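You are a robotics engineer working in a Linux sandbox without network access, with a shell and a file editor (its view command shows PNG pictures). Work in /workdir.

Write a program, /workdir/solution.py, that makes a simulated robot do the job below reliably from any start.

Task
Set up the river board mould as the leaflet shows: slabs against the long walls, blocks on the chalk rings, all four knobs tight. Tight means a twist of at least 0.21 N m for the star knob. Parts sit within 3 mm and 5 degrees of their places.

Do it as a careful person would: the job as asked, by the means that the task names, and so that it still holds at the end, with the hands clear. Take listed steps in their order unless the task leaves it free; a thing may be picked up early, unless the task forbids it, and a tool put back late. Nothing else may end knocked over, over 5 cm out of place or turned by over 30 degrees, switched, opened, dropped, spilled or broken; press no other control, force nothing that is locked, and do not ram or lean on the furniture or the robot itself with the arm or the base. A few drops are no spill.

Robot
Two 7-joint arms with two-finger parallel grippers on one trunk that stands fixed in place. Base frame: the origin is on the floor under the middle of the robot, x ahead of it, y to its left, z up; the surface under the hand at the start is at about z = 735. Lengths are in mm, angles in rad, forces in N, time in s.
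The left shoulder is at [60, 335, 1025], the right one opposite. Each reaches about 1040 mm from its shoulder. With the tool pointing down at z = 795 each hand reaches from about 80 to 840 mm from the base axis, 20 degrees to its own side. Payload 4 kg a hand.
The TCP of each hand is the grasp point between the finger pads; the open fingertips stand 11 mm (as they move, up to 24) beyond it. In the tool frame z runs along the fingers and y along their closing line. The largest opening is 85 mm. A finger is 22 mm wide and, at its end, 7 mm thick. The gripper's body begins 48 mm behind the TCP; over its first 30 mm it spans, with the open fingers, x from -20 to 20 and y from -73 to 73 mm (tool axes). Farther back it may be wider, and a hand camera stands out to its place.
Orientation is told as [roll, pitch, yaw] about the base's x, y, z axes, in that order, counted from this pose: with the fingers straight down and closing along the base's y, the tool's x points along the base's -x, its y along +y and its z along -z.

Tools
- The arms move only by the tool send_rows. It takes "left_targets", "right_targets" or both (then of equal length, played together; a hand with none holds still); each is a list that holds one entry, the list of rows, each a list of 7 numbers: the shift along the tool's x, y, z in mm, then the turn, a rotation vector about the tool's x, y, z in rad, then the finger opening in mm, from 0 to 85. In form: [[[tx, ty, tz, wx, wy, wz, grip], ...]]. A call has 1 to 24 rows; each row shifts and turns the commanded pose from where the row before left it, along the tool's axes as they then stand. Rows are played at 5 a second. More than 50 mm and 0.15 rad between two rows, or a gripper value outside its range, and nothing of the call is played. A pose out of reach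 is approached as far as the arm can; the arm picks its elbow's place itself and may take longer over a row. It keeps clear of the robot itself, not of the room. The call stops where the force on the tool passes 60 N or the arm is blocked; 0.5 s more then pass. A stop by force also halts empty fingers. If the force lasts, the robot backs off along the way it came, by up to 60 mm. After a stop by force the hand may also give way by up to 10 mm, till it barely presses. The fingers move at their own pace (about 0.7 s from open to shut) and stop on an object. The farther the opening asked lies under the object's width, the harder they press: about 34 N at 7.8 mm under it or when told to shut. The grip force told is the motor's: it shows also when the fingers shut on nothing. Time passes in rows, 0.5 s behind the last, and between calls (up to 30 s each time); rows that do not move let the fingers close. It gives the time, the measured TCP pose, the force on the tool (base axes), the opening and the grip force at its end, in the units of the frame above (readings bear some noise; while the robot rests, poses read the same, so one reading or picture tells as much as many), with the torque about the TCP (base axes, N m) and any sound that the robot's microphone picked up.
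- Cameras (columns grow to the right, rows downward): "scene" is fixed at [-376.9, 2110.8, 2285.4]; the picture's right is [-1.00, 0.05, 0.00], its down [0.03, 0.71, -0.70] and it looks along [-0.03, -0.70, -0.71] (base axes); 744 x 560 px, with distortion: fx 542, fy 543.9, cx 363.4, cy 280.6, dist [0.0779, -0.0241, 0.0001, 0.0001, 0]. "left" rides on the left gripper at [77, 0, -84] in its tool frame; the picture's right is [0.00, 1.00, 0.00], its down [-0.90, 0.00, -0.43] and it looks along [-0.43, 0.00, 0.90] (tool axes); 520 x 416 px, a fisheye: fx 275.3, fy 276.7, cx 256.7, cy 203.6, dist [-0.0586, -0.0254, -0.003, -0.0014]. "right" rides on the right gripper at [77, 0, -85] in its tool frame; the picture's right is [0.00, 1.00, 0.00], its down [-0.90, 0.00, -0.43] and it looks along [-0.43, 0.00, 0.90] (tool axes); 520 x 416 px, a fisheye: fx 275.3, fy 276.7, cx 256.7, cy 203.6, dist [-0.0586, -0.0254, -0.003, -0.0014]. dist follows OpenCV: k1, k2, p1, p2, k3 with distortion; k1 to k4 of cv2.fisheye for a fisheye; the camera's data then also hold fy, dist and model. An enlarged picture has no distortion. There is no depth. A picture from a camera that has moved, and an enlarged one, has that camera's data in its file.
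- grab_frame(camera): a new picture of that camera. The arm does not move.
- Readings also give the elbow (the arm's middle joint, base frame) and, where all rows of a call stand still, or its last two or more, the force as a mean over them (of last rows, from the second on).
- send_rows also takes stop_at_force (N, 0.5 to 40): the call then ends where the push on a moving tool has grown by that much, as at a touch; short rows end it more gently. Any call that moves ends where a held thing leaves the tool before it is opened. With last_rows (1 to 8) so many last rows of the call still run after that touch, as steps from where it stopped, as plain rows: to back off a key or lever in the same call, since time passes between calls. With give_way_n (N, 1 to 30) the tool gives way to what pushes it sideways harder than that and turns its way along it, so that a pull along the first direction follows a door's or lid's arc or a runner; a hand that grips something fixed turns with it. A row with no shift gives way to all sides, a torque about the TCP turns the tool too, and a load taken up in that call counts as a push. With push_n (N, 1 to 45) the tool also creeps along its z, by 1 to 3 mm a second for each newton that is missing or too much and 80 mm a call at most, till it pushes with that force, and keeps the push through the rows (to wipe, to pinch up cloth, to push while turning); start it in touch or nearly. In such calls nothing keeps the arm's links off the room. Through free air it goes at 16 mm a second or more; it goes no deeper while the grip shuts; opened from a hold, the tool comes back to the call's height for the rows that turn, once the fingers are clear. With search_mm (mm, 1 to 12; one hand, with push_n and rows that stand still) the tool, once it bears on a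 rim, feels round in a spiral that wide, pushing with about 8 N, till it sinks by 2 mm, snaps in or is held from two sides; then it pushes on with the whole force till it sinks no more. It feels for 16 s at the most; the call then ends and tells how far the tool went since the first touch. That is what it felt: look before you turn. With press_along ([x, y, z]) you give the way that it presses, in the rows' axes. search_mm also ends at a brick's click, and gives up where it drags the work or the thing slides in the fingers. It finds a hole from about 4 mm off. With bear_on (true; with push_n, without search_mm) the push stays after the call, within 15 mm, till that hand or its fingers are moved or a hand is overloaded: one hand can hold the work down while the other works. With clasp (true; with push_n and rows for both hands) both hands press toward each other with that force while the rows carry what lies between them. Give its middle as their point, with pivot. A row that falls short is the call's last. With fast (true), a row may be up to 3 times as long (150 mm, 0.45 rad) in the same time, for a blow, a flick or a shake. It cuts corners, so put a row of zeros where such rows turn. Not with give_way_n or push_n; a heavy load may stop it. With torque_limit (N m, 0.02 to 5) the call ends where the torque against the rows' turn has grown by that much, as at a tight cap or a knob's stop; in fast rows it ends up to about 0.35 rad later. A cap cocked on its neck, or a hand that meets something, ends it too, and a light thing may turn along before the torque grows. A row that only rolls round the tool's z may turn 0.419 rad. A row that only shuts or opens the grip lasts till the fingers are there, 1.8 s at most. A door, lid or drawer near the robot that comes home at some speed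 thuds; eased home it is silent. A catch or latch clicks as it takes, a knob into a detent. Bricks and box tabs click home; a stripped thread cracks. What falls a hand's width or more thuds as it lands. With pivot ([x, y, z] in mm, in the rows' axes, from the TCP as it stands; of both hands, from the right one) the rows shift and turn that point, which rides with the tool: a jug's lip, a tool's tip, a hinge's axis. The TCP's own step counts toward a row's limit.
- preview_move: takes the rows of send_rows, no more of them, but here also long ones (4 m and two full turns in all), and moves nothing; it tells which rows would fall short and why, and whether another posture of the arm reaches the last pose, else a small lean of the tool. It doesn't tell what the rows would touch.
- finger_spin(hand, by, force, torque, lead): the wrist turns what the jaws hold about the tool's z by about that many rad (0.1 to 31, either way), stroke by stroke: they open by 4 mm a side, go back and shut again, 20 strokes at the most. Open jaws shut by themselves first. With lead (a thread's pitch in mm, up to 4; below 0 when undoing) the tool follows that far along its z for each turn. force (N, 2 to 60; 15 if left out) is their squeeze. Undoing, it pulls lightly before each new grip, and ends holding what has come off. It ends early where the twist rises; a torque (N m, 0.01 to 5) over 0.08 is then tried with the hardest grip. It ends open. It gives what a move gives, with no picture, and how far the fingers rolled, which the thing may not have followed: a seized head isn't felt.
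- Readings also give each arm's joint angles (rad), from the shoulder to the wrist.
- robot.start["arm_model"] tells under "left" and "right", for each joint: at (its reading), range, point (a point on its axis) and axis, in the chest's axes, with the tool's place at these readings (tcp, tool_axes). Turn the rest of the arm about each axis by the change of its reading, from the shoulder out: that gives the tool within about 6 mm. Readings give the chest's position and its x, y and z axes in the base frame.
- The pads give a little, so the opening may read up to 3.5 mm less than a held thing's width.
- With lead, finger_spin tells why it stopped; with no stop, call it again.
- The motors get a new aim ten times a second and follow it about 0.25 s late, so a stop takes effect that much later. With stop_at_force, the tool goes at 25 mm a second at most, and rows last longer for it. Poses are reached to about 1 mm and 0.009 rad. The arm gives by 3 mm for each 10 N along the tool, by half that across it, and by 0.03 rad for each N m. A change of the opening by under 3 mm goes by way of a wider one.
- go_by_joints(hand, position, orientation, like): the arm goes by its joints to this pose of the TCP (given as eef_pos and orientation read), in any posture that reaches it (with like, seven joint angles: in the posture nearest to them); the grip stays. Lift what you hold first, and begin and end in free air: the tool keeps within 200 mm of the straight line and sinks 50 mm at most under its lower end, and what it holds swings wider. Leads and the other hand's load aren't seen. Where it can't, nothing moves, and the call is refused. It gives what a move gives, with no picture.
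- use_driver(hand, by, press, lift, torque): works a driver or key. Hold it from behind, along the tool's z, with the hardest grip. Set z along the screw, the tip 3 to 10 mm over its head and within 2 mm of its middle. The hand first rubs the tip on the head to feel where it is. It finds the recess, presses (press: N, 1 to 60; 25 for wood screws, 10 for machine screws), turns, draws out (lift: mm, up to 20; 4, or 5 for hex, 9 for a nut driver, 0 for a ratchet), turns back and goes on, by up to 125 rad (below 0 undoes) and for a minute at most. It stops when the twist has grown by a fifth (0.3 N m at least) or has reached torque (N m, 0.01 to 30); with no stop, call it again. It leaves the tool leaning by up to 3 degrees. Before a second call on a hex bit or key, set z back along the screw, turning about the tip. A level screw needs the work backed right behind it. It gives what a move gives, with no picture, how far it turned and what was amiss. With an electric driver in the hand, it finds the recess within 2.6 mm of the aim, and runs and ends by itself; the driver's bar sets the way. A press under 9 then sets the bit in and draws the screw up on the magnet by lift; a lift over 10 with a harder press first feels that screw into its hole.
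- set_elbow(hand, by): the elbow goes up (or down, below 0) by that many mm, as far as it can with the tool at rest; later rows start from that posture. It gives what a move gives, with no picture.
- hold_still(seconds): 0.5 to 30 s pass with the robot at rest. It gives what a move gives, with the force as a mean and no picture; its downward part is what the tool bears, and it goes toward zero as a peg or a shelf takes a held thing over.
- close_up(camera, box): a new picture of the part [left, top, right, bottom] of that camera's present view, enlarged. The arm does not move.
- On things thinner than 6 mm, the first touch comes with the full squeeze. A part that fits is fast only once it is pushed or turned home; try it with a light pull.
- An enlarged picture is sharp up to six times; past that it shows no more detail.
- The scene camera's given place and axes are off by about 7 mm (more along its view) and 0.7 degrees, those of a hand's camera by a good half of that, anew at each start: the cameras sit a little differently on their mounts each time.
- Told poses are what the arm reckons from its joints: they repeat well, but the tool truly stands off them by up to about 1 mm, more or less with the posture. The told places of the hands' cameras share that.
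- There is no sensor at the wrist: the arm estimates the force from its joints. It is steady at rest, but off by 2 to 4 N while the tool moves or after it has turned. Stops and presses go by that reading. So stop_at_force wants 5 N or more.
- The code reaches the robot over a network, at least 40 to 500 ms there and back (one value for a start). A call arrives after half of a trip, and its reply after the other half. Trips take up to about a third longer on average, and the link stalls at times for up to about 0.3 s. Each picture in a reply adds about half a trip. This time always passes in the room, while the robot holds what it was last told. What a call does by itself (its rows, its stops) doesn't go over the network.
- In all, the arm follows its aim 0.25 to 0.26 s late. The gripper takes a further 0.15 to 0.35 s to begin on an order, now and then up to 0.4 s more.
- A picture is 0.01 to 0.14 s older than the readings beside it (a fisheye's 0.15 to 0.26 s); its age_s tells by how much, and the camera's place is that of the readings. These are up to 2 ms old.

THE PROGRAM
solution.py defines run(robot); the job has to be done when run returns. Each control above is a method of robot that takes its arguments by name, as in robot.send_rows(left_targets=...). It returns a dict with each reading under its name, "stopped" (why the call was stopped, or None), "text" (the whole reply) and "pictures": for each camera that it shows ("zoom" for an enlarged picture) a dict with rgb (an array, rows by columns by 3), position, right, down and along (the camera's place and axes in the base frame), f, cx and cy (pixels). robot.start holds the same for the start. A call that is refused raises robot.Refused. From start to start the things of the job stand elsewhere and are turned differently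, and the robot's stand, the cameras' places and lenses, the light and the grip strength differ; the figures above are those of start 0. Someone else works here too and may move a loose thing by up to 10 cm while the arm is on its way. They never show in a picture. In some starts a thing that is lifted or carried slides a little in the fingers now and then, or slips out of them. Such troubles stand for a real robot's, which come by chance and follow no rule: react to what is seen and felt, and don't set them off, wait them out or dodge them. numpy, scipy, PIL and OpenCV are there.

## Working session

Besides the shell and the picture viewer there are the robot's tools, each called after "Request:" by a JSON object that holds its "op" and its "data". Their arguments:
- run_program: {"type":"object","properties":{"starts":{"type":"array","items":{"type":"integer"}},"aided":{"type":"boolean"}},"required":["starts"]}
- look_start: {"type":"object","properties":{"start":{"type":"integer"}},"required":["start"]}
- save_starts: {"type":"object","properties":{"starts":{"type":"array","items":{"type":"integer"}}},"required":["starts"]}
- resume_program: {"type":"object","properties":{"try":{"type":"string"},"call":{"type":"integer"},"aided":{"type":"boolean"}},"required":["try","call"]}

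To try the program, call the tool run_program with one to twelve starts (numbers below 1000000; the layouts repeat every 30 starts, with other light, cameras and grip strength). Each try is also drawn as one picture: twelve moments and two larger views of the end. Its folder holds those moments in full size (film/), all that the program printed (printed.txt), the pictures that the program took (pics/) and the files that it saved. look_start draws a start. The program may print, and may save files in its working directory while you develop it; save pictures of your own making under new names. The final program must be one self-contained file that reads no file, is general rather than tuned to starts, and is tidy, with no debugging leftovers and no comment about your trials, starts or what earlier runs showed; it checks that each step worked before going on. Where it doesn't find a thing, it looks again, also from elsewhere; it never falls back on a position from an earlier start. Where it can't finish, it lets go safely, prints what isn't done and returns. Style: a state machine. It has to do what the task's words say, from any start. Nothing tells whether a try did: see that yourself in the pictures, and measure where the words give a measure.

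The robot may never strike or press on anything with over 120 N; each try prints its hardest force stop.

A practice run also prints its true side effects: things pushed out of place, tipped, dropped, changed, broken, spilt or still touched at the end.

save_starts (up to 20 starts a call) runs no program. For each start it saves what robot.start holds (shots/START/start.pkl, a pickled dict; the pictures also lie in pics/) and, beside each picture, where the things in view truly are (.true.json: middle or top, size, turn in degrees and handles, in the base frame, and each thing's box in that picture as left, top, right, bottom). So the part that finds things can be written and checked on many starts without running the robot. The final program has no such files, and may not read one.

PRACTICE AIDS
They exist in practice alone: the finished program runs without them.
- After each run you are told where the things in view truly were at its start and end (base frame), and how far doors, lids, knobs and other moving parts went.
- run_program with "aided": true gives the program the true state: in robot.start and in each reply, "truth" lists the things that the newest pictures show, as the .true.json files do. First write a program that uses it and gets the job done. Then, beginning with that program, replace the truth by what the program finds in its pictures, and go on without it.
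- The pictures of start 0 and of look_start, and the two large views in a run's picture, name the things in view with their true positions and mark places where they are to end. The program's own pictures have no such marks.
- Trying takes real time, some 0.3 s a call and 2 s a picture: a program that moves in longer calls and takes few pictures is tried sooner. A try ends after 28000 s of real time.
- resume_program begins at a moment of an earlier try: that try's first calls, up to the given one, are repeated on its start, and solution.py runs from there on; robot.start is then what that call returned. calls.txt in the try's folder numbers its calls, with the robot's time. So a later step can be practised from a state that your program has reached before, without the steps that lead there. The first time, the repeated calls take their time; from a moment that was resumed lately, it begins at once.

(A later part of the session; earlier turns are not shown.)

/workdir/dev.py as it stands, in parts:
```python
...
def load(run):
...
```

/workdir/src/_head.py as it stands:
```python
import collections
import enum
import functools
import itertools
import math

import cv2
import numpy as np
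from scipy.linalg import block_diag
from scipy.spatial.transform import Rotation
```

```bash
cd /workdir; cat src/g_bench.py
```

```text
# ---------------------------------------------------------------- what stands on the table

class Part:
    """One part of the kit, and how well the pictures bear it out. Its slot is None as long as it lies loose."""

    def __init__(self, kind, pose, rating=1.0):
        self.kind, self.pose, self.rating, self.slot = kind, pose, rating, None

    @property
    def place(self):
        return self.pose[:3, 3]

    @property
    def tilt(self):
        return angle_between(self.pose[:3, 2], EZ)

    def nearest_way(self, target):
        """The target, turned so that the part, which looks the same that way, need turn the least."""
        if self.kind.round:
            return frame(target[:3, 3], swing(self.pose[:3, 2], target[:3, 2]) @ self.pose[:3, :3])
        return max(spun(target, *self.kind.spins), key=lambda way: way[:3, 0] @ self.pose[:3, 0])

    def sits_at(self, target):
        distance, angle = apart(self.pose, self.nearest_way(target))
        return distance < 2.6 and angle < 4.0


class Relief:
    """The height of all that stands on the table, on a millimetre grid, also widened by 1 to 7 mm."""

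    CORNER, SHAPE = np.array([50, -850]), (1100, 1700)

    def __init__(self, patches, clouds):
        heights = np.full(self.SHAPE, TABLE_Z * 10, np.uint16)
        for outline in sorted(patches, key=lambda outline: outline[0, 2]):
            cv2.fillConvexPoly(heights, np.int32(np.round(outline[:, :2] - self.CORNER)[:, ::-1]), int(outline[0, 2] * 10))
        for cloud in clouds:
            np.maximum.at(heights, self.cells(cloud), np.uint16(cloud[:, 2] * 10))
        self.widened = [cv2.morphologyEx(heights, cv2.MORPH_CLOSE, np.ones((3, 3), np.uint8))]
        for margin in range(7):
            shape = cv2.MORPH_RECT if margin % 2 else cv2.MORPH_CROSS
            self.widened.append(cv2.dilate(self.widened[-1], cv2.getStructuringElement(shape, (3, 3))))

    def cells(self, points):
        return tuple(np.clip(np.round(points[:, :2] - self.CORNER).astype(int), 0, np.subtract(self.SHAPE, 1)).T)

    def under(self, points, margin=0):
        return self.widened[margin][self.cells(points)] / 10

    def room(self, tool, gap):
        """How many mm the gripper could be off to a side at this pose before it meets something; -1 if it does."""
        points = carry(tool, gripper_points(round(gap)))
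        points = points[points[:, 2] - 0.8 < self.under(points, 7)]
        for margin in range(8):
            if (points[:, 2] - 0.8 < self.under(points, margin)).any():
                return margin - 1
        return 7


class Bench:
    """The plate, the board under it, the parts, and the other things that the hands must keep clear of."""

    def __init__(self, plate):
        self.plate, self.board, self.parts, self.clutter = plate, None, [], []

    def loose(self, kind=None):
        return [part for part in self.parts if kind in (None, part.kind) and part.slot is None]

    def seated(self, kind=None):
        return [part for part in self.parts if kind in (None, part.kind) and part.slot]

    def open_slots(self):
        filled = [part.slot for part in self.parts]
        return [slot for slot in LEAFLET if slot not in filled]

    def guides(self, kind):
        """The parts in the mould that set the place of a part of this kind."""
        return self.seated({SHORT_WALL: LONG_WALL, SLAB: LONG_WALL, BLOCK: SLAB}[kind]) if kind in (SHORT_WALL, SLAB, BLOCK) else []

    def target(self, slot):
        """The pose for a slot, as the plate and the parts in the mould stand now."""
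        pose, guides = self.plate @ slot.pose, self.guides(slot.kind)

        def nearest(part, *points):
            return min(carry(part.pose, points), key=lambda point: size(point - pose[:3, 3]))

        if slot.kind is BLOCK and guides:
            slab = min(guides, key=lambda part: size(part.place - pose[:3, 3]))
            pose[:2, 3] = nearest(slab, (STUD_Y, RING_Y, 0), (-STUD_Y, RING_Y, 0))[:2]
        if slot.kind is SHORT_WALL and len(guides) == 2:
            a, b = (nearest(wall, (GROOVE_Y, 0, 0), (-GROOVE_Y, 0, 0)) for wall in guides)
            pose = frame([*(a + b)[:2] / 2, pose[2, 3]], about(EZ, wrapped(heading(a - b), 180)))
        return pose

    def blockers(self, *without):
        return [placed([part.kind.box], part.pose)[0] for part in self.parts if part not in without]

    def relief(self, *without):
        patches = [outline_at(self.plate, PLATE_OUTLINE), outline_at(self.board, BOARD_OUTLINE)]
        patches += [outline_at(self.plate, circle(3, x, y, 8), STUD_HEIGHT) for x, y in STUDS]
        patches += [outline_at(self.plate, rectangle(112 + 0.5 * z, 450, -230, 190), z - 24) for z in range(0, 300, 10)]
        return Relief(patches + self.clutter, [carry(part.pose, part.kind.cloud) for part in self.parts if part not in without])

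    def move_plate(self, pose):
        for part in self.parts:
            if part.slot:
                part.pose = pose @ inverse(self.plate) @ part.pose
        self.plate = pose

    def measure_plate(self, views):
        """Fit the plate, with the walls that are on it, anew. False if it is not where it was."""
        edges = np.vstack([plate_edges()] + [moved_edges(LONG_WALL.edges, inverse(self.plate) @ wall.pose, 0.3)
                                             for wall in self.seated(LONG_WALL)])
        near, far = (fit_pose(edges, self.plate, views, reaches, stiffness([play, play, 0.01], [0.01, 0.01, play / 2]), self.blockers())
                     for play, reaches in ((1.5, (2.0, 1.5, 1.0)), (8.0, (8, 6, 4, 2.5, 1.5, 1.0))))
        pose, quality = far if far[1] > near[1] + 0.05 else near
        if quality > 0.35:
            self.move_plate(pose)
        return quality > 0.35

    def refresh(self, part, views):
        """Fit a part anew that lies level and has hardly moved."""
        prior = stiffness([0.7, 0.7, 0.02], [0.02, 0.02, 0.5])
        pose, quality = fit_pose(part.kind.edges, part.pose, views, (2.0, 1.5, 1.0), prior, self.blockers(part))
        if quality > 0.35:
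            part.pose = pose

    def map_surroundings(self, views):
        """Find the board, and the large blue things beside it: cloths, one of them in a tub."""
        chart = Chart(views, self.plate[:2, 3] - (330, 700), self.plate[:2, 3] + (330, 700), 5.0)
        layers, seen = chart.layers([is_pine(*view.tint) for view in views], BOARD_Z)
        boards = chart.patches((layers * seen).sum(0) / np.maximum(seen.sum(0), 1), *np.ptp(BOARD_OUTLINE, axis=0), 0.2, 18)
        if not boards:
            raise Setback("the board was not found")
        _, xy, yaw = boards[0]
        self.board = slide_onto(rim(BOARD_OUTLINE, 0, 1, 10), [frame([*xy, BOARD_Z], about(EZ, yaw))], views, 8)[0]
        self.clutter = []
        for pose, length, width in regions(chart, chart.coloured(is_blue, CLOTH_Z), 5000):
            starts = [frame([*(pose[:2, 3] + shift), TUB_Z], about(EZ, heading(self.board[:3, 0]) + yaw))
                      for shift in itertools.product(range(-44, 45, 22), repeat=2) for yaw in (0, 90)]
            tub, quality = slide_onto(tub_edges(), starts, best_views(views, shifted(pose, TUB_Z * EZ)[:3, 3] * [1, 0.8, 1], 4), 14)
            self.clutter.append(outline_at(tub, tub_outline(TUB_LENGTH + 2, TUB_WIDTH + 2), 2) if quality > 0.42 else
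                                outline_at(pose, rectangle(-length / 2, length / 2, -width / 2, width / 2), CLOTH_Z))

    def floors(self, points):
        """The height of the table, the board or the plate under each of the points."""
        heights = np.full(len(points), TABLE_Z)
        for outline, top in ((BOARD_OUTLINE, self.board), (PLATE_OUTLINE, self.plate)):
            local = carry(inverse(top), points)[:, :2]
            heights[((local > outline.min(0) + 1) & (local < outline.max(0) - 1)).all(1)] = top[2, 3]
        return heights

    def is_free(self, kind, pose, *without, sunk=4.0):
        """Whether a part could lie here: not in the clutter, on the leaflet, in the board or in another part."""
        x, y, _ = carry(inverse(self.plate), pose[:3, 3])
        if x > 112 and -230 < y < 190 or pose[2, 3] > PLATE_Z + 80:
            return False
        if any(cv2.pointPolygonTest(np.float32(outline[:, :2]), tuple(pose[:2, 3]), True) > -10 for outline in self.clutter):
            return False
        points = carry(pose, kind.cloud[::len(kind.cloud) // 300] * 0.8)
        return (points[:, 2] + sunk < self.floors(points)).mean() < 0.02 and all(
            (np.abs(carry(inverse(middle), points)) < half).all(1).mean() < 0.15 for middle, half in self.blockers(*without))

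    def locate(self, kind, guess, views, *without):
        """Fit a part near a guess: lying flat, unless it fits clearly better leaning or tipped over."""
        blockers = self.blockers(*without) + [box_between([*BOARD_OUTLINE[0], -20], [*BOARD_OUTLINE[2], -1], self.board)]
        foot = np.r_[guess[:2, 3], self.floors(guess[None, :3, 3])]
        level = frame(foot + kind.height / 2 * EZ, about(EZ, heading(guess[:3, 0])))
        flat = best_fit(kind, upright_starts(kind, level), views, blockers, LEVEL_PLAY)
        starts = upright_starts(kind, guess) + (tipped_starts(kind, foot) if kind.round and flat[1] < 0.55 else [])
        free = best_fit(kind, starts, views, blockers, stiffness([8, 8, 3], 10))
        slightly = kind.round and angle_between(free[0][:3, 2], EZ) < 30
        return flat if flat[1] > free[1] - (0.25 if slightly else 0.1) and self.is_free(kind, flat[0], *without) else free

    def find(self, kind, chart):
        """Add the parts of a kind that are missing, as far as the chart's views show them."""
        places = []
        for guess in guesses(kind, chart):
            if self.is_free(kind, guess, sunk=10) and all(size(guess[:2, 3] - other[:2, 3]) > 14 for other in places):
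                places.append(guess)
        found = [self.locate(kind, guess, best_views(chart.views, guess[:3, 3], 4)) for guess in places[:self.missing(kind) + 5]]
        for pose, rating in sorted(found, key=lambda fit: -fit[1]):
            if self.missing(kind) and rating > 0.4 and self.is_free(kind, pose, sunk=8):
                self.parts.append(Part(kind, pose, rating))

    def missing(self, kind):
        """How many more parts of a kind to look for. Shadows can pass for knobs, so doubtful ones don't count."""
        return KIT[kind] - sum(part.kind is kind and (kind is not KNOB or part.rating > 0.52) for part in self.parts)


LEVEL_PLAY = stiffness([8.0, 8.0, 0.02], [0.02, 0.02, 10.0])


def outline_at(pose, outline, z=0.0):
    return np.c_[carry(pose, np.c_[outline, np.zeros(len(outline))])[:, :2], np.full(len(outline), pose[2, 3] + z)]


def moved_edges(edges, pose, weight):
    turned = (edges[:, :15].reshape(-1, 5, 3) @ pose[:3, :3].T).reshape(-1, 15)
    return np.hstack([turned[:, :3] + pose[:3, 3], turned[:, 3:], edges[:, 15:] * [1, 1, weight]])
```

```bash
cd /workdir; cat src/h_plan.py; cat t12.py; cat dev.py trace.py sh.py
```

```text
# ---------------------------------------------------------------- planning how a part is held and moved

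SAFE_Z = 850.0
SLAB_STANDOFF = 17.5
PAD_BITE = 6.0


class Hold:
    """A way to hold a part across its width: this far from its middle, leaning about the line of closing."""

    def __init__(self, kind, flip, offset, lean, depth):
        low, high = kind.span(offset)
        self.lean, self.width = lean, high - low
        corner = PAD_BITE * math.cos(math.radians(lean)) + 11 * abs(math.sin(math.radians(lean)))
        height = max(kind.height / 2 - depth + PAD_BITE, 2 + corner - kind.height / 2)
        pinch = frame([offset, (low + high) / 2, height], about(EZ, flip) @ about(EY, lean) @ TOOL_DOWN)
        self.pose = pinch @ frame((PAD_BITE - tip_reach(self.width)) * EZ)
        self.cost = 25 * (offset / kind.length) ** 2 + abs(lean) / 25 + (lean / 30) ** 2 + 0.5 * (depth < kind.depths[0])


@functools.lru_cache(None)
def holds(kind):
    if kind.round:
        return [Hold(kind, 0, 0, lean, kind.depths[0]) for lean in (-20, -10, 0, 10, 15, 20, 30, 45, 60)]
    offsets = np.linspace(-1, 1, 13) * min(kind.length / 2 - 10, 90)
    return [Hold(kind, *choice) for choice in itertools.product((0, 180), offsets, (-20, -10, 0, 10, 20, 30, 40), kind.depths)]


def lifted(tool, kind, pose):
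    """The tool's pose when it holds the part that was at this pose high enough to carry it."""
    return shifted(tool, max(0.0, SAFE_Z - carry(pose, kind.hull)[:, 2].min()) * EZ)


def cramp(play, wanted):
    """The cost of having fewer mm of play than wanted."""
    return 0.35 * max(0.0, wanted - play) ** 2 if play > 0 else math.inf


class Strokes:
    """The angles between which an arm can turn a knob that stands at a pose; it turns from high to low."""

    def __init__(self, arm, hold, pose):
        self.arm, self.hold = arm, hold
        angles = arm.middle_yaw(pose @ hold.pose) + np.arange(-150, 151, 10)
        easy = [(angle, arm.strain(self.tool(pose[:3, 3], angle)) < 1.6) for angle in angles]
        runs = [[angle for angle, _ in run] for able, run in itertools.groupby(easy, lambda entry: entry[1]) if able]
        self.low, *_, self.high = max(runs + [[0.0]], key=len) * 2
        self.cost = 400 / (self.high - self.low) if self.high - self.low >= 100 else math.inf

    def tool(self, place, angle):
        return frame(place, about(EZ, angle)) @ self.hold.pose


Drop = collections.namedtuple("Drop", "cost slot tool opening strokes")
Plan = collections.namedtuple("Plan", "cost arm part hold tool opening drop")
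NO_DROP = Drop(math.inf, None, None, None, None)


def landing(slot, target):
    """Where a part is let go. A slab stays a finger's thickness off its wall."""
    return target @ frame(SLAB_STANDOFF * EY) if slot and slot.kind is SLAB else target


def plan_drop(arm, kind, hold, goals, relief):
    """The cheapest way to put a part, held like this, at one of the goals (slot or None, pose)."""
    options = []
    for slot, target in goals:
        target, strokes = landing(slot, target), None
        ways = spun(target, *kind.spins)
        if slot and hold.lean > 30 + 10 * (not kind.round):
            continue
        if slot and kind is KNOB:
            strokes = Strokes(arm, hold, shifted(target, 35 * EZ))
            ways = [frame(target[:3, 3], about(EZ, strokes.high))]
        for way in ways:
            tool = way @ hold.pose
            cost = strokes.cost if strokes else arm.strain(tool) + arm.strain(lifted(tool, kind, way))
            options.append(Drop(cost + 0.001 * size(arm.to_wrist(tool)), slot, tool, None, strokes))
    best = NO_DROP
    for option in sorted(options, key=lambda option: option.cost):
        if option.cost >= best.cost:
            break
        room = relief.room(option.tool, hold.width)
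        opening = hold.width + 2 * np.clip(room - 1, 2, 6)
        best = min(best, option._replace(cost=option.cost + cramp(room, 4), opening=opening), key=lambda drop: drop.cost)
    return best


def plan_move(bench, arms, parts, goals, skews=(0,)):
    """The cheapest way for one of the arms to take one of the parts, all of a kind, to one of the goals, or None."""
    kind, emptied = parts[0].kind, bench.relief(*parts)
    around = functools.cache(bench.relief)
    drops = functools.cache(lambda arm, hold: plan_drop(arm, kind, hold, goals, emptied))
    options = []
    for part, hold, spin, skew in itertools.product(parts, holds(kind), kind.spins, skews):
        tool = part.pose @ frame(rot=about(EZ, spin) @ about(EX, skew)) @ hold.pose
        if tool[2, 2] < -0.7 and abs(tool[2, 1]) < (0.14 if part.tilt > 30 else 0.45):
            cost = hold.cost + (skew / 6) ** 2 + 4 * (1 + tool[2, 2]) + 20 * max(0.0, 0.52 - part.rating)
            cost += 0.8 * (kind is KNOB and spin % 60 > 0)
            for arm in arms:
                distance, angle = apart(arm.tool, tool)
                strain = arm.strain(tool) + arm.strain(lifted(tool, kind, part.pose))
                options.append(Plan(cost + strain + distance / 1000 + angle / 500, arm, part, hold, tool, None, None))
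    best = Plan(math.inf, *[None] * 6)
    for option in sorted(options, key=lambda option: option.cost):
        if option.cost >= best.cost:
            break
        drop = drops(option.arm, option.hold)
        if option.cost + drop.cost < best.cost:
            width = option.hold.width
            play, spare = max((min(spare, around(option.part).room(option.tool, width + 2 * spare) + 0.5), spare)
                              for spare in (8, 6, 4, 3, 2, 1))
            option = option._replace(cost=option.cost + drop.cost + cramp(play, 5), opening=width + 2 * spare, drop=drop)
            best = min(best, option, key=lambda plan: plan.cost)
    if best.part is None and len(skews) == 1 and not kind.round:
        return plan_move(bench, arms, parts, goals, (-10, -6, 6, 10))
    return best if best.part else None


def free_spots(bench, part, count=5):
    """Poses on the board where a part can stand with room for the fingers all round it, handiest first."""
    kind, relief = part.kind, bench.relief(part)
    half = np.array([kind.length / 2 + (24 if kind.round else 4), kind.width / 2 + 24])
    footprint = np.c_[np.mgrid[-1:1:41j, -1:1:15j].reshape(2, -1).T * half, np.zeros(41 * 15)]
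    spots = []
    for x, y, yaw in itertools.product(range(-140, 141, 10), range(-340, 341, 10), (0,) if kind.round else (0, 90)):
        pose = bench.board @ frame([x, y, kind.height / 2], about(EZ, yaw))
        if relief.under(carry(pose, footprint), 3).max() < BOARD_Z + 1 and relief.under(carry(pose, kind.hull)).min() > BOARD_Z - 1:
            spots.append(pose)
    chosen = []
    for pose in sorted(spots, key=lambda pose: size(pose[:2, 3] - (450, 0))):
        if len(chosen) < count and all(apart(pose, other)[0] > 70 or apart(pose, other)[1] > 45 for other in chosen):
            chosen.append(pose)
    return chosen


def plan_detour(bench, arms, part, goals):
    """A move of a part to a free spot from which it can go on to one of the goals, if there are any; or None."""
    plans = []
    for spot in free_spots(bench, part):
        plan = plan_move(bench, arms, [part], [(None, spot)])
        if plan and goals:
            lying, part.pose = part.pose, spot
            onward = plan_move(bench, arms, [part], goals)
            part.pose = lying
            plan = onward and plan._replace(cost=plan.cost + onward.cost)
        if plan:
            plans.append(plan)
    return min(plans, key=lambda plan: plan.cost, default=None)


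Clamp = collections.namedtuple("Clamp", "cost arm start opening end width")


def plan_clamp(bench, arms, slab, slot):
    """How to reach round a slab and its wall and draw the slab home by closing the fingers; or None."""
    target, relief, options = bench.target(slot), bench.relief(), []
    wall_back = SLAB_BACK - LONG_WALL.width
    for arm, offset, lean, flip in itertools.product(arms, (-26, -32, -40), (0, 10, -10, 20), (0, 180)):
        live = SLAB.span(offset)[1]
        inner = carry(inverse(target) @ slab.pose, [offset, live, 0])[1] + 3
        opening, width = min(85.0, inner - wall_back + 4), live - wall_back
        start, end = (target @ frame([offset, y, SLAB.height / 2 - 5], about(EZ, flip) @ about(EY, lean) @ TOOL_DOWN)
                      @ frame(-tip_reach(opening) * EZ) for y in (inner - opening / 2, live - width / 2))
        room = relief.room(start, opening)
        cost = arm.strain(end) + arm.strain(shifted(start, 70 * EZ)) + abs(lean) / 20 + sum(apart(arm.tool, start)) / 300
        if room >= 0 and cost < math.inf:
            options.append(Clamp(cost + max(0, 2 - room), arm, start, opening, end, width))
    return min(options, key=lambda option: option.cost, default=None)


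def route(arm, goal, relief, load):
    """Waypoints that take the gripper, and the points of its load, over everything to a goal."""
    points = np.vstack([gripper_points(round(arm.gap))[::5], load])

    def over(pose, height):
        return shifted(pose, max(0.0, height - carry(pose, points)[:, 2].min()) * EZ)

    def faults(waypoints):
        poses = arm.path(waypoints, 46.0)[len(arm.path(waypoints[:1], 46.0)):len(arm.path(waypoints[:-1], 46.0))]
        touching = [(cloud[:, 2] < relief.under(cloud, 7) + 5).any() for cloud in (carry(pose, points) for pose in poses)]
        return sum(touching) + sum(arm.strain(pose) == math.inf for pose in poses)

    routes = []
    for height in (SAFE_Z, SAFE_Z + 35, SAFE_Z + 70):
        up, down = over(arm.aim, height), over(goal, height)
        hubs = [frame([450, np.clip(pose[1, 3], -200, 200), max(up[2, 3], down[2, 3])], pose[:3, :3]) for pose in (up, down)]
        for waypoints in ([up, down, goal], [up, *hubs, down, goal]):
            routes.append((faults(waypoints), waypoints))
            if not routes[-1][0]:
                return waypoints
    return min(routes, key=lambda entry: entry[0])[1]


from dev import *
import time
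NAMES={'long mould wall':LONG_WALL,'short mould wall':SHORT_WALL,'live-edge walnut slab':SLAB,'hold-down block':BLOCK,'clamp bar':BAR,'star knob':KNOB,'round spirit level':LEVEL}
def true_bench(s):
    T=truth(s);d=pickle.load(open(f'shots/{s}/start.pkl','rb'))
    tj=json.load(open(f'shots/{s}/pics/000_scene.true.json'))
    p=spot_plate(load_start(s));xy=p[:2,3]
    c=np.array([min((480,530,580,630,680),key=lambda v:abs(v-xy[0])),round((xy[1]+5)/10)*10-5,PLATE_Z])
    B=Bench(frame(c));B.board=frame(c+[-60,-20,-16])
    B.clutter=[outline_at(frame([c[0]+155,c[1]+510,TUB_Z]),tub_outline(312,242),2),outline_at(frame([c[0]+160,c[1]-560,0]),rectangle(-140,140,-156,156),CLOTH_Z)]
    for t in T:
        k=NAMES[t['name']];tilt=t['tilt']%180;P=frame(t['centre'],about(EZ,t['yaw']))
        if tilt:
            if k.round: P=frame(t['centre'],about(EZ,t['yaw'])@about(EY,tilt))
            else:
                opts=[frame(t['centre'],about(about(EZ,a)@EX,tilt)@P[:3,:3]) for a in range(0,360,5)]
                def pen(Q):
                    X=carry(Q,k.cloud[::10]);return np.maximum(B.floors(X)-X[:,2],0).max()+abs(X[:,2].min()-735)
                P=min(opts,key=pen)
        B.parts.append(Part(k,P))
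    class R: start=d
    arms=[Arm(R,h) for h in('left','right')]
    return B,arms
def park(a): a.tool=a.aim=pointing_down([480,470*a.sign,1000],90*a.sign);a.roll=1.5
if __name__=='__main__':
  for s in map(int,sys.argv[1:]):
    B,arms=true_bench(s);[park(a) for a in arms];o=[];t=time.time()
    for n in range(22):
        sl=B.open_slots()
        sl=[x for x in sl if B.loose(x.kind)]
        if not sl: break
        k=sl[0].kind;goals=[(x,B.target(x)) for x in sl if x.kind is k];parts=B.loose(k)
        up=[p for p in parts if p.tilt<30]
        P=plan_move(B,arms,up,goals) if up else None;tag=''
        if P is None:
            for p in parts:
                P=P or plan_detour(B,arms,p,goals)
            tag='DETOUR'
        if P is None: o.append(f'NOPLAN {k.name} {parts[0].place.round()}');B.parts.remove(parts[0]);continue
        G=inverse(P.part.pose)@P.tool
        if P.cost>3.2+1.5*(k is KNOB) or tag or P.hold.lean: o.append(f"{tag}{k.name[:7]} {P.arm.side[0]} c{P.cost:.1f} lean{P.hold.lean} off{(P.hold.pose@[0,0,18,1])[0]:.0f} sp{(P.opening-P.hold.width)/2:.0f}/{(P.drop.opening-P.hold.width)/2:.0f}"+(f" rng{P.drop.strokes.high-P.drop.strokes.low:.0f}" if P.drop.strokes else ''))
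        P.part.pose=P.drop.tool@inverse(P.hold.pose);P.arm.tool=P.drop.tool
        if k is SLAB and P.drop.slot:
            C=plan_clamp(B,arms,P.part,P.drop.slot)
            if C is None or C.cost>2: o.append(f'clamp {C and round(C.cost,1)}')
            P.part.pose=B.target(P.drop.slot)
        P.part.slot=P.drop.slot
    print(s,B.plate[:2,3],'%.0fs'%(time.time()-t),'; '.join(o))
import pickle,glob,sys,types,json
_src=''.join(open(f).read() for f in ['/workdir/src/_head.py']+sorted(glob.glob('/workdir/src/[a-z]*.py')))
exec(compile(_src,'solution','exec'),globals())
from sheet import sheet
np.set_printoptions(precision=2,suppress=True,linewidth=200)
def load(run):
    L=pickle.load(open(run+'/log.pkl','rb'));arms={};V=[]
    for l in L:
        if l['hand'] not in arms:
            tm=l.get('told_mount')
            if tm is None: tm=inverse(frame(*l['pose']))@told_camera(l['cam'])
            arms[l['hand']]=types.SimpleNamespace(told_mount=tm,mount=tm.copy(),side=l['hand'])
        a=arms[l['hand']];a.gap=l['gap'];v=View(l['cam'],a);v.tag=l['tag'];v.log=l;V.append(v)
    return V,arms
def draw(view,items,k=2,blockers=()):
    im=cv2.resize(np.array(view.log['cam']['rgb']),None,fx=k,fy=k,interpolation=cv2.INTER_CUBIC)
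    for e,p in items:
        _,X,_,_=visible_edges(view,e,p,blockers)
        for u in (view.pixels(X)+.5)*k-.5: cv2.circle(im,tuple(np.round(u*8).astype(int).tolist()),8,(0,255,255),-1,cv2.LINE_AA,3)
    return im
def plane(view,T,u0,u1,v0,v1,res,step=10):
    U,W=np.meshgrid(np.arange(u0,u1,res),np.arange(v1,v0,-res))
    im=view.sample(view.pixels(carry(T,np.stack([U,W,0*U],-1)))).clip(0,255)
    im=(255*(im/255)**.7).astype(np.uint8).copy()
    for v in np.arange(np.ceil(v0/step)*step,v1,step):
        cv2.putText(im,str(int(v)),(0,int((v1-v)/res)),0,.35,(255,0,255),1)
        for u in np.arange(np.ceil(u0/step)*step,u1,step): cv2.circle(im,(int(round((u-u0)/res)),int(round((v1-v)/res))),1,(0,255,255),-1)
    for u in np.arange(np.ceil(u0/step)*step,u1,step): cv2.putText(im,str(int(u)),(int((u-u0)/res)-8,10),0,.35,(255,0,255),1)
    return im
def pz(p): return f"{p[:3,3]} yaw {heading(p[:3,0]):.2f} up {p[:3,2]*100}"
if 'gripper_boxes' not in globals():
    def gripper_boxes(gap): return [box_between([-12,s*gap/2,-30],[12,s*(gap/2+9),24]) for s in(1,-1)]+[box_between([-20,s*gap/2,-80],[20,s*75,-12]) for s in(1,-1)]+[box_between([-38,-40,-150],[38,40,-60])]
def load_start(s):
    d=pickle.load(open(f'/workdir/shots/{s}/start.pkl','rb'));V=[]
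    for h in ('left','right'):
        tool=frame(d[h+'_eef_pos'],Rotation.from_euler('xyz',d[h+'_orientation']).as_matrix()@TOOL_DOWN)
        tm=inverse(tool)@told_camera(d['pictures'][h]);a=types.SimpleNamespace(told_mount=tm,mount=tm.copy(),side=h,gap=d[h+'_finger_gap'])
        v=View(d['pictures'][h],a);v.log=dict(cam=d['pictures'][h]);V.append(v)
    return V
def truth(s):
    th={}
    for c in ('scene','left','right'):
        for t in json.load(open(f'/workdir/shots/{s%30}/pics/000_{c}.true.json'))['things']: th[(t['name'],tuple(t['centre']))]=t
    return [th[k] for k in sorted(th)]
def records(run):
    out=[]
    with open(f'/workdir/runs/{run}/log.pks','rb') as f:
        while True:
            try: out.append(pickle.load(f))
            except Exception: return out
def loadv(run,told=False):
    arms={};V=[]
    for l in records(run):
        if l['kind']!='view': continue
        a=arms.setdefault(l['hand'],types.SimpleNamespace(told_mount=l['told_mount'],side=l['hand']))
        a.mount=l['told_mount'].copy() if told else l['mount'];a.gap=l['gap'];v=View(l['cam'],a);v.tag=l['tag'];v.log=l;v.number=len(V);V.append(v)
    return V,arms
def lab(im,t): return cv2.putText(np.ascontiguousarray(np.clip(im,0,255).astype(np.uint8)),str(t),(5,22),0,.7,(255,0,255),2)


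# ---- development tracing
import pickle, time
np.set_printoptions(precision=2, suppress=True, linewidth=220)
_OUT = open('out.txt', 'w'); _LOG = open('log.pks', 'wb'); _N = [0, 0]
def say(*a): print(*a, file=_OUT, flush=True)
def pz(p): return 'None' if p is None else f"{p[:3,3]} yaw {heading(p[:3,0]):.1f} up {p[:3,2]*100}"
def dump(kind, **kw): pickle.dump(dict(kind=kind, call=_N[0], **kw), _LOG); _LOG.flush()
import sys
def _who():
    f = sys._getframe(2); n = []
    while f and len(n) < 3:
        if f.f_code.co_name not in ('play', 'move', 'wait', '_read', 'read', '_vinit', 'look', '<listcomp>'): n.append(f.f_code.co_name)
        f = f.f_back
    return '<'.join(n)
_read0 = Arm.read
def _read(s, r):
    _read0(s, r); h = s.side
    extra = [l for l in r.get('text', '').split('\n') if l and not l.startswith(('time', 'left_', 'right_', 'chest', 'left joints', 'right joints'))]
    say(' #%d' % _N[0], r['time'], _who(), h[0], r[h+'_eef_pos'], r[h+'_orientation'], 'F', r[h+'_force'], 'M', r[h+'_moment'], 'gap', r[h+'_finger_gap'], r[h+'_grasp_force'], 'q', np.array(r[h+'_joint angles']), 'E', np.array(r[h+'_elbow']).round(), r.get('stopped') or '', ' | '.join(extra)[:330] if _N[0] else '')
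Arm.read = _read
_vinit0 = View.__init__
def _vinit(s, picture, arm):
    _vinit0(s, picture, arm); s.number = _N[1]; _N[1] += 1
    dump('view', cam=picture, hand=arm.side, gap=arm.gap, told_mount=arm.told_mount, mount=arm.mount, tag=_who())
    say(' view', s.number, _who(), arm.side[0], picture.get('model', 'zoom'))
View.__init__ = _vinit
class _Robot:
    def __init__(s, r): s.r = r; s.start = r.start; s.Refused = r.Refused
    def __getattr__(s, n):
        def f(**kw):
            _N[0] += 1
            return getattr(s.r, n)(**kw)
        return f
_run0 = run
def run(robot):
    t = time.time()
    try: _run0(_Robot(robot))
    except BaseException:
        import traceback; say(traceback.format_exc()); print(traceback.format_exc()[-300:])
    print('real %.0f-%.0f cpu %.0f calls %d pics %d' % (t % 1e5, time.time() % 1e5, time.process_time(), _N[0], _N[1]))
from dev import *
R=[l for l in records(sys.argv[1]) if l['kind']=='view']
ix=eval(sys.argv[2]);w=int(sys.argv[3]) if len(sys.argv)>3 else 3
sheet([lab(R[i]['cam']['rgb'],i) for i in ix],w=w,s=int(sys.argv[4]) if len(sys.argv)>4 else 500)
```

View /workdir/start0/pics/000_scene.png

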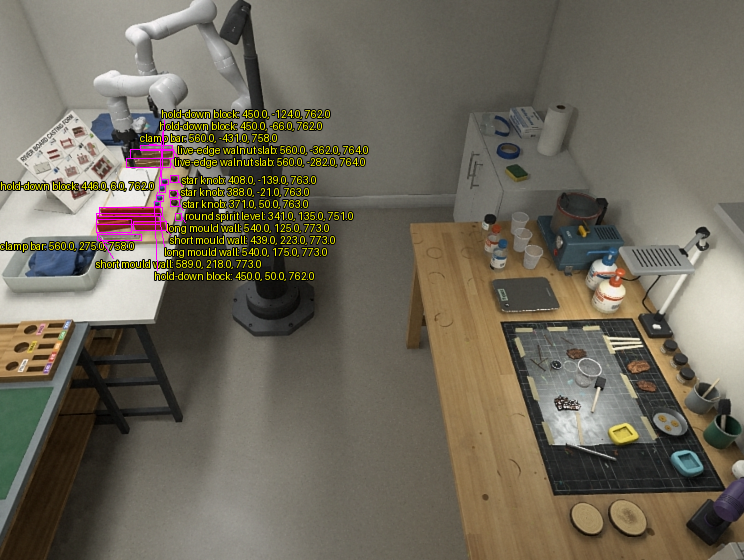

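View /workdir/start0/pics/000_right.png

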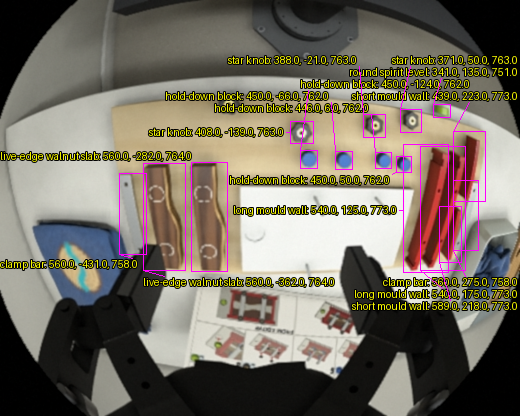

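```bash
cd /workdir; cat sheet.py; cat t13.py; python - <<'E'
import json
d=json.load(open('shots/1/pics/000_scene.true.json'))
print(d.keys())
for k in d:
    if k!='things': print(k,d[k])
for t in d['things']: print(t)
E
ls runs; ls runs/014*; cat xb2.py | head -150
```

```text
import pickle,sys,numpy as np,cv2
from PIL import Image
def sheet(ims,name='pics/a.png',w=3,s=520):
    W=Image.new('RGB',(s*w,s*((len(ims)+w-1)//w)))
    for k,im in enumerate(ims):
        im=Image.fromarray(np.clip(im,0,255).astype(np.uint8));f=s/max(im.size);W.paste(im.resize((int(im.size[0]*f),int(im.size[1]*f)),Image.LANCZOS),(k%w*s,k//w*s))
    W.save(name)
if __name__=='__main__':
    L=pickle.load(open(sys.argv[1]+'/log.pkl','rb'))
    if len(sys.argv)<3: print([(i,l['tag']) for i,l in enumerate(L)])
    else:
        ix=eval(sys.argv[2]);w=int(sys.argv[3]) if len(sys.argv)>3 else 3
        sheet([cv2.putText(np.array(L[i]['cam']['rgb']),str(i),(5,20),0,.7,(255,0,255),2) for i in ix],w=w,s=int(sys.argv[4]) if len(sys.argv)>4 else 520)
from t12 import *
for s in range(30):
    B,arms=true_bench(s)
    for p in B.loose(BAR)+B.loose(SHORT_WALL):
        if p.tilt<1 and p.place[2]<757:
            q=carry(inverse(B.board)@p.pose,[[-p.kind.length/2,0,0],[p.kind.length/2,0,0]]);print(s,p.kind.name,B.plate[:2,3],'gap ends',(np.abs(q[:,1])-375-12).round(),(np.abs(q[:,0])-165-6).round(),'x',(q[:,0]-60).round())
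B,arms=true_bench(1);[park(a) for a in arms];p=[p for p in B.loose(KNOB) if p.tilt>30][0]
S=free_spots(B,p);print([s[:2,3] for s in S]);R=B.relief(p)
h=holds(KNOB)[-1]
for a in arms:
    print([(sp,round(a.strain(w@h.pose),1),round(a.strain(lifted(w@h.pose,KNOB,w)),1),R.room(w@h.pose,h.width)) for sp,w in zip(KNOB.spins,spun(S[0],*KNOB.spins)) if a.strain(w@h.pose)<99])
R=B.relief(p)
for sp in KNOB.spins:
    t=p.pose@frame(rot=about(EZ,sp))@h.pose
    if t[2,2]<-.7: print(sp,t[2,:3],[a.strain(t) for a in arms],R.room(t,40))
B,arms=true_bench(8);p=[p for p in B.loose(SHORT_WALL) if p.place[0]>790][0];a=arms[0];R=B.relief(p)
for h in holds(SHORT_WALL):
  for sk in(-10,10):
    t=p.pose@frame(rot=about(EX,sk))@h.pose
    if a.strain(t)+a.strain(lifted(t,SHORT_WALL,p.pose))<2 and h.cost<1.5: print(h.lean,sk,round(h.cost,1),R.room(t,24),end='|')
print(carry(inverse(B.plate),p.place))
dict_keys(['time_s', 'things'])
time_s 0.0
{'name': 'long mould wall', 'centre': [490.0, 175.0, 773.0], 'size': [250.0, 16.0, 40.0], 'yaw': -180.0, 'tilt': 0, 'foot_top_z': [753.0, 793.0], 'box': [499, 246, 553, 271]}
{'name': 'short mould wall', 'centre': [360.0, 334.0, 773.0], 'size': [128.0, 12.0, 40.0], 'yaw': -96.0, 'tilt': 0, 'foot_top_z': [753.0, 793.0], 'box': [473, 228, 489, 254]}
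{'name': 'live-edge walnut slab', 'centre': [510.0, -232.0, 764.0], 'size': [200.0, 48.0, 22.0], 'yaw': 0.0, 'tilt': 0, 'foot_top_z': [753.0, 775.0], 'box': [567, 322, 617, 342]}
{'name': 'clamp bar', 'centre': [552.0, 331.0, 758.0], 'size': [172.0, 24.0, 10.0], 'yaw': 161.0, 'tilt': 0, 'foot_top_z': [753.0, 763.0], 'box': [497, 229, 536, 236]}
{'name': 'long mould wall', 'centre': [490.0, 225.0, 773.0], 'size': [250.0, 16.0, 40.0], 'yaw': -180.0, 'tilt': 0, 'foot_top_z': [753.0, 793.0], 'box': [493, 238, 546, 262]}
{'name': 'short mould wall', 'centre': [551.0, 273.0, 773.0], 'size': [128.0, 12.0, 40.0], 'yaw': 0.0, 'tilt': 0, 'foot_top_z': [753.0, 793.0], 'box': [511, 231, 540, 246]}
{'name': 'live-edge walnut slab', 'centre': [510.0, -312.0, 764.0], 'size': [200.0, 48.0, 22.0], 'yaw': 0.0, 'tilt': 0, 'foot_top_z': [753.0, 775.0]}
{'name': 'clamp bar', 'centre': [510.0, -381.0, 758.0], 'size': [172.0, 24.0, 10.0], 'yaw': 0.0, 'tilt': 0, 'foot_top_z': [753.0, 763.0], 'box': [599, 358, 644, 382]}
{'name': 'hold-down block', 'centre': [402.0, 116.0, 762.0], 'size': [24.0, 24.0, 18.0], 'yaw': -39.0, 'tilt': 0, 'foot_top_z': [753.0, 770.0], 'box': [513, 273, 519, 279]}
{'name': 'hold-down block', 'centre': [400.0, 42.0, 762.0], 'size': [24.0, 24.0, 18.0], 'yaw': -90.0, 'tilt': 0, 'foot_top_z': [753.0, 770.0], 'box': [522, 285, 529, 293]}
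{'name': 'hold-down block', 'centre': [374.0, -15.0, 762.0], 'size': [24.0, 24.0, 18.0], 'yaw': -1.0, 'tilt': 0, 'foot_top_z': [753.0, 770.0], 'box': [525, 298, 532, 305]}
{'name': 'hold-down block', 'centre': [400.0, -74.0, 762.0], 'size': [24.0, 24.0, 18.0], 'yaw': -90.0, 'tilt': 0, 'foot_top_z': [753.0, 770.0], 'box': [539, 308, 547, 315]}
{'name': 'round spirit level', 'centre': [348.0, -173.0, 760.0], 'size': [32.0, 32.0, 15.0], 'yaw': 32.0, 'tilt': 0, 'foot_top_z': [753.0, 768.0], 'box': [542, 331, 552, 341]}
{'name': 'star knob', 'centre': [317.0, 134.0, 763.0], 'size': [32.0, 28.0, 20.0], 'yaw': 66.0, 'tilt': 0, 'foot_top_z': [753.0, 773.0], 'box': [492, 274, 501, 281]}
{'name': 'star knob', 'centre': [289.0, 1.0, 749.0], 'size': [32.0, 28.0, 20.0], 'yaw': 110.0, 'tilt': 90, 'foot_top_z': [728.0, 770.0], 'box': [502, 304, 511, 312]}
{'name': 'star knob', 'centre': [313.0, -45.0, 763.0], 'size': [32.0, 28.0, 20.0], 'yaw': 76.0, 'tilt': 0, 'foot_top_z': [753.0, 773.0], 'box': [516, 308, 525, 315]}
002_start1
004_start0
005_start5
006_start2
007_start5
008_start5
009_start1
009_start19
009_start27
010_start0
010_start11
010_start13
010_start2
010_start23
010_start25
010_start4
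010_start8
010_start9
011_start4
012_start5
013_start5
014_start5
calls.txt
film
film.png
log.pks
out.txt
pics
printed.txt
solution.py
import pickle,time
np.set_printoptions(precision=2,suppress=True,linewidth=200)
LOG=[];OUT=open('out.txt','w') 
def say(*a): print(*a,file=OUT,flush=True)
class A:
    def __init__(s,robot,side):
        s.robot=robot;s.side=side;s.read(robot.start);s.aim=s.tool.copy();s.opening=85.
        s.lens=robot.start['pictures'][side]
        s.told_mount=inverse(s.tool)@told_camera(s.lens);s.mount=s.told_mount.copy()
    def read(s,r):
        h=s.side;s.r=r;s.tool=frame(r[h+'_eef_pos'],Rotation.from_euler('xyz',r[h+'_orientation']).as_matrix()@TOOL_DOWN);s.gap=r[h+'_finger_gap'];s.force=np.array(r[h+'_force'])
    def show(s,tag=''):
        r=s.r;h=s.side
        say(tag,r['time'],h[0],r[h+'_eef_pos'],r[h+'_orientation'],'lag',s.aim[:3,3]-s.tool[:3,3],'F',r[h+'_force'],'M',r[h+'_moment'],'gap',r[h+'_finger_gap'],r[h+'_grasp_force'],'q7',r[h+'_joint angles'][6],r['stopped'] or '',[l for l in r['text'].split('\n') if not l.startswith(('time','left_','right_','chest','left joints','right joints'))] or '')
    def rows(s,rows,tag='',**kw):
        for i in range(0,len(rows),24):
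            s.read(s.robot.send_rows(**{s.side+'_targets':[[list(map(float,x)) for x in rows[i:i+24]]]},**kw))
            for x in rows[i:i+24]: s.aim=s.aim@frame(x[:3],turn(x[3:6]))
            if 'out of reach' in s.r['text']: s.show(tag);raise SystemExit('reach')
            if s.r['stopped'] or 'push_n' in kw or 'give_way_n' in kw: s.aim=s.tool.copy();break
        s.show(tag)
    def yaw(s,P):
        R=P[:3,:3];R=swing(R[:,2],-EZ)@R;y=heading(-R[:,0]);p=P[:3,3];sg=1 if s.side=='left' else -1
        mid=heading(p-[60,335*sg,0])+sg*160
        return mid+wrapped(y-mid)
    def move(s,P,g=None,step=40,rest=0,tag='move',**kw):
        if g is not None:s.opening=g
        a=s.aim;ya,yb=s.yaw(a),s.yaw(P)
        ta=turn_of((about(EZ,ya)@TOOL_DOWN).T@a[:3,:3]);tb=turn_of((about(EZ,yb)@TOOL_DOWN).T@P[:3,:3])
        n=int(max(size(P[:3,3]-a[:3,3])/step,(abs(math.radians(yb-ya))+size(tb-ta))/0.145))+1
        rows=[];last=a
        for u in np.arange(1,n+1)/n:
            q=frame(a[:3,3]*(1-u)+P[:3,3]*u,about(EZ,ya+(yb-ya)*u)@TOOL_DOWN@turn(ta+(tb-ta)*u))
            d=inverse(last)@q;rows.append([*d[:3,3],*turn_of(d[:3,:3]),s.opening]);last=q
        s.rows(rows+[[0]*6+[s.opening]]*rest,tag,**kw)
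    def go(s,p,yaw,**kw): s.move(pointing_down(p,yaw),**kw)
    def by(s,d,**kw): s.move(shifted(s.aim,d),**kw)
    def grip(s,g):
        s.opening=g;s.rows([[0]*6+[g]],'grip')
    def hold(s,t=1):
        s.read(s.robot.hold_still(seconds=t));s.show('hold')
    def pic(s,tag,at=None,r=30,box=None):
        if at is not None:
            c=s.tool@s.mount;q=carry(inverse(c),at);uv=project(s.lens,q);w=r*275/size(q)
            box=[max(0,uv[0]-w),max(0,uv[1]-w),min(520,uv[0]+w),min(416,uv[1]+w)]
        f=s.robot.close_up(camera=s.side,box=[int(b) for b in box]) if box is not None else s.robot.grab_frame(camera=s.side)
        c=list(f['pictures'].values())[0]
        LOG.append(dict(tag=tag,hand=s.side,cam=c,tool=s.tool,gap=s.gap,told_mount=s.told_mount,box=box))
        pickle.dump(LOG,open('log.pkl','wb'))

    def pick(s,p,yaw,width,tag):
        p=np.array(p,float)
        s.go([*p[:2],900],yaw,g=width+16,rest=3);s.go(p+[0,0,45],yaw,rest=3);s.pic(tag+' before')
        s.go(p,yaw,step=10,stop_at_force=10,rest=2,tag='down');s.grip(max(0,width-12));s.hold(.5)
        s.go([*p[:2],900],yaw,rest=2,tag='lift')
    def put(s,p,yaw,lift,width,tag,box):
        p=np.array(p,float)
        s.go([*p[:2],900],yaw);s.go(p+[0,0,lift],yaw,rest=5,tag='hover');s.pic(tag+' hover');s.pic(tag+' hoverz',box=box)
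        s.go(p-[0,0,3],yaw,step=3,stop_at_force=8,tag='INSERT '+tag+' want %.1f'%p[2]);s.hold(.5)
        if s.tool[2,3]>p[2]+3:
            s.rows([[0]*6+[s.opening]]*4,'search',push_n=10,search_mm=4)
            s.go([*s.tool[:2,3],p[2]-3],yaw,step=3,stop_at_force=10,tag='INSERT again');s.hold(.5)
        s.pic(tag+' in');s.grip(width);s.hold(.5)
    def up(s): s.move(shifted(s.aim,[0,0,900-s.aim[2,3]]),rest=2,tag='up')
```

```bash
cd /workdir; ls -lt x*.py t9.py t10.py | head -20; cat t9.py t10.py; grep -n "def run" -A60 runs/010_start0/solution.py | head -90
```

```text
-rw-r--r-- 1 agent agent 1047 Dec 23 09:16 t10.py
-rw-r--r-- 1 agent agent 1798 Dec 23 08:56 t9.py
-rw-r--r-- 1 agent agent  579 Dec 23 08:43 x8.py
-rw-r--r-- 1 agent agent 1055 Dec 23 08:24 x7.py
-rw-r--r-- 1 agent agent 1356 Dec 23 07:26 x6.py
-rw-r--r-- 1 agent agent  613 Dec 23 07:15 x5.py
-rw-r--r-- 1 agent agent  337 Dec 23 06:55 xr.py
-rw-r--r-- 1 agent agent  588 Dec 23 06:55 x4.py
-rw-r--r-- 1 agent agent 1695 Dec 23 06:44 x3.py
-rw-r--r-- 1 agent agent 4047 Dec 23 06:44 xb2.py
-rw-r--r-- 1 agent agent 2335 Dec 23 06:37 x2.py
-rw-r--r-- 1 agent agent 2146 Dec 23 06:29 xbase.py
from dev import *
import time,os
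RUNS=['009_start1','009_start19','009_start27']+['010_start%d'%s for s in (0,2,8,9,11,13,25)]
def prep(run):
    V,arms=loadv(run,True);f='pics/cal_%s.pkl'%run
    if not os.path.exists(f):
        p0=spot_plate(V[:2]);d={}
        for h,a in arms.items():
            p,q=calibrate(a,p0,[v for v in V if v.arm is a and v.tool[2,3]<950]);d[h]=(a.mount,a.white)
        pickle.dump((p,d),open(f,'wb'))
    p,d=pickle.load(open(f,'rb'))
    for h,a in arms.items(): a.mount,a.white=d[h]
    for v in V: v.clear=v.clear_pixels()
    return p,[v for v in V if v.lens.get('model')=='fisheye']
if __name__=='__main__':
  for run in RUNS:
    p,views=prep(run);t=time.time()
    chart = Chart(views, p[:2, 3] - (330, 700), p[:2, 3] + (330, 700), 6.0)
    layers, seen = chart.layers([is_pine(*view.tint) for view in views], BOARD_Z)
    wood=(layers*seen).sum(0)/np.maximum(seen.sum(0),1)
    s,xy,yaw=chart.patches(wood,330,750,0.1,18)[0]
    b,q=slide_onto(rim(BOARD_OUTLINE,0,1,10),[frame([*xy,BOARD_Z],about(EZ,yaw))],views,8)
    o=[]
    chart = Chart(views, p[:2, 3] - (330, 700), p[:2, 3] + (330, 700), 4.0)
    for pose,l,w in regions(chart, chart.coloured(is_blue, CLOTH_Z), 5000):
        starts = [frame([*(pose[:2, 3] + shift), TUB_Z], about(EZ, heading(b[:3, 0]) + yaw)) for shift in itertools.product((-24, 0, 24), repeat=2) for yaw in (0, 90)]
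        vs=best_views(views, shifted(pose, TUB_Z * EZ)[:3, 3] * [1, 0.8, 1], 4)
        tub,qq=slide_onto(tub_edges(),starts,vs,14)
        o+=[(pose-p)[:2,3].round(),round(l),round(w),(tub-p)[:2,3].round(),round(qq,2),round(slide_onto(tub_edges(),[p@frame([155,510,51])],vs,8)[1],2),'|']
    print(run,round(s,2),xy-p[:2,3],round(yaw),(b-p)[:2,3],round(heading(b[:3,0]),1),round(q,2),*o,round(time.time()-t,1))
from t9 import *
import dev
RUNS=RUNS[int(sys.argv[1]):int(sys.argv[2])]
_l=Bench.locate;R=[]
def loc(s,k,*a):
    r=_l(s,k,*a);R.append((k,r));return r
Bench.locate=loc
for run in RUNS:
    R.clear()
    p,views=prep(run);t=time.time();B=Bench(p);B.map_surroundings(views);t1=time.time()
    chart=Chart(views,p[:2,3]-(265,540),p[:2,3]+(200,560),3.0)
    for k in KIT: B.find(k,chart)
    T=truth(int(run.split('start')[1]));o=[]
    for q in B.parts:
        d=min(T,key=lambda t:size(t['centre']-q.place));e=q.place-d['centre']
        if size(e)>50 and q.kind is KNOB and q.tilt<1: continue
        if size(e)>3.5 or abs(d['tilt']%180-q.tilt)>4 or d['tilt']>40: o.append(f"{q.kind.name} {q.place.round()} err {e.round()} tilt {q.tilt:.0f}/{d['tilt']} r{[round(r[1],2) for k,r in R if r[0] is q.pose]}")
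    print(run,round(t1-t),round(time.time()-t1),'missing',[k.name for k in KIT if B.missing(k)],*o,sep='; ')
    print('    ',*[k.name[:7]+str(sorted([int(100*r[1]) for kk,r in R if kk is k],reverse=True)[KIT[k]-1:KIT[k]+1]) for k in KIT])
564:def run(robot):
565-    arms=[Arm(robot,s) for s in('left','right')]
566-    V=[View(robot.start['pictures'][a.side],a) for a in arms]
567-    p,q=spot_plate(V);c=p[:3,3]*[1,1,0];say(pz(p),q)
568-    def park(a): a.move(pointing_down([320,470*a.sign,1060],20*a.sign))
569-    park(arms[1])
570-    for a in arms:
571-        s=a.sign
572-        for x,y,z,yaw in [(-190,290,990,0),(0,290,990,0),(-70,350,990,90),(-190,60,990,0),(-20,0,930,0),(-20,0,930,90),(-70,-20,930,180),(-20,0,930,270),(-70,200,990,270)]:
573-            a.move(pointing_down(c+[x,y*s-20,z],yaw*s),rest=3);a.look()
574-            if z<950: a.look(c+[0,0,790],110)
575-        park(a)
576-
577-
578-# ---- development tracing
579-import pickle, time
580-np.set_printoptions(precision=2, suppress=True, linewidth=220)
581-_OUT = open('out.txt', 'w'); _LOG = open('log.pks', 'wb'); _N = [0, 0]
582-def say(*a): print(*a, file=_OUT, flush=True)
583-def pz(p): return 'None' if p is None else f"{p[:3,3]} yaw {heading(p[:3,0]):.1f} up {p[:3,2]*100}"
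584-def dump(kind, **kw): pickle.dump(dict(kind=kind, call=_N[0], **kw), _LOG); _LOG.flush()
585-import sys
586-def _who():
587-    f = sys._getframe(2); n = []
588-    while f and len(n) < 3:
589-        if f.f_code.co_name not in ('play', 'move', 'wait', '_read', 'read', '_vinit', 'look', '<listcomp>'): n.append(f.f_code.co_name)
590-        f = f.f_back
591-    return '<'.join(n)
592-_read0 = Arm.read
593-def _read(s, r):
594-    _read0(s, r); h = s.side
595-    extra = [l for l in r.get('text', '').split('\n') if l and not l.startswith(('time', 'left_', 'right_', 'chest', 'left joints', 'right joints'))]
596-    say(' #%d' % _N[0], r['time'], _who(), h[0], r[h+'_eef_pos'], r[h+'_orientation'], 'F', r[h+'_force'], 'M', r[h+'_moment'], 'gap', r[h+'_finger_gap'], r[h+'_grasp_force'], 'q7', r[h+'_joint angles'][6], r.get('stopped') or '', ' | '.join(extra)[:330] if _N[0] else '')
597-Arm.read = _read
598-_vinit0 = View.__init__
599-def _vinit(s, picture, arm):
600-    _vinit0(s, picture, arm); s.number = _N[1]; _N[1] += 1
601-    dump('view', cam=picture, hand=arm.side, gap=arm.gap, told_mount=arm.told_mount, mount=arm.mount, tag=_who())
602-    say(' view', s.number, _who(), arm.side[0], picture.get('model', 'zoom'))
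603-View.__init__ = _vinit
604-class _Robot:
605-    def __init__(s, r): s.r = r; s.start = r.start; s.Refused = r.Refused
606-    def __getattr__(s, n):
607-        def f(**kw):
608-            _N[0] += 1
609-            return getattr(s.r, n)(**kw)
610-        return f
611-_run0 = run
612:def run(robot):
613-    t = time.time()
614-    try: _run0(_Robot(robot))
615-    except BaseException:
616-        import traceback; say(traceback.format_exc()); print(traceback.format_exc()[-300:])
617-    print('real %.0f-%.0f cpu %.0f calls %d pics %d' % (t % 1e5, time.time() % 1e5, time.process_time(), _N[0], _N[1]))
```

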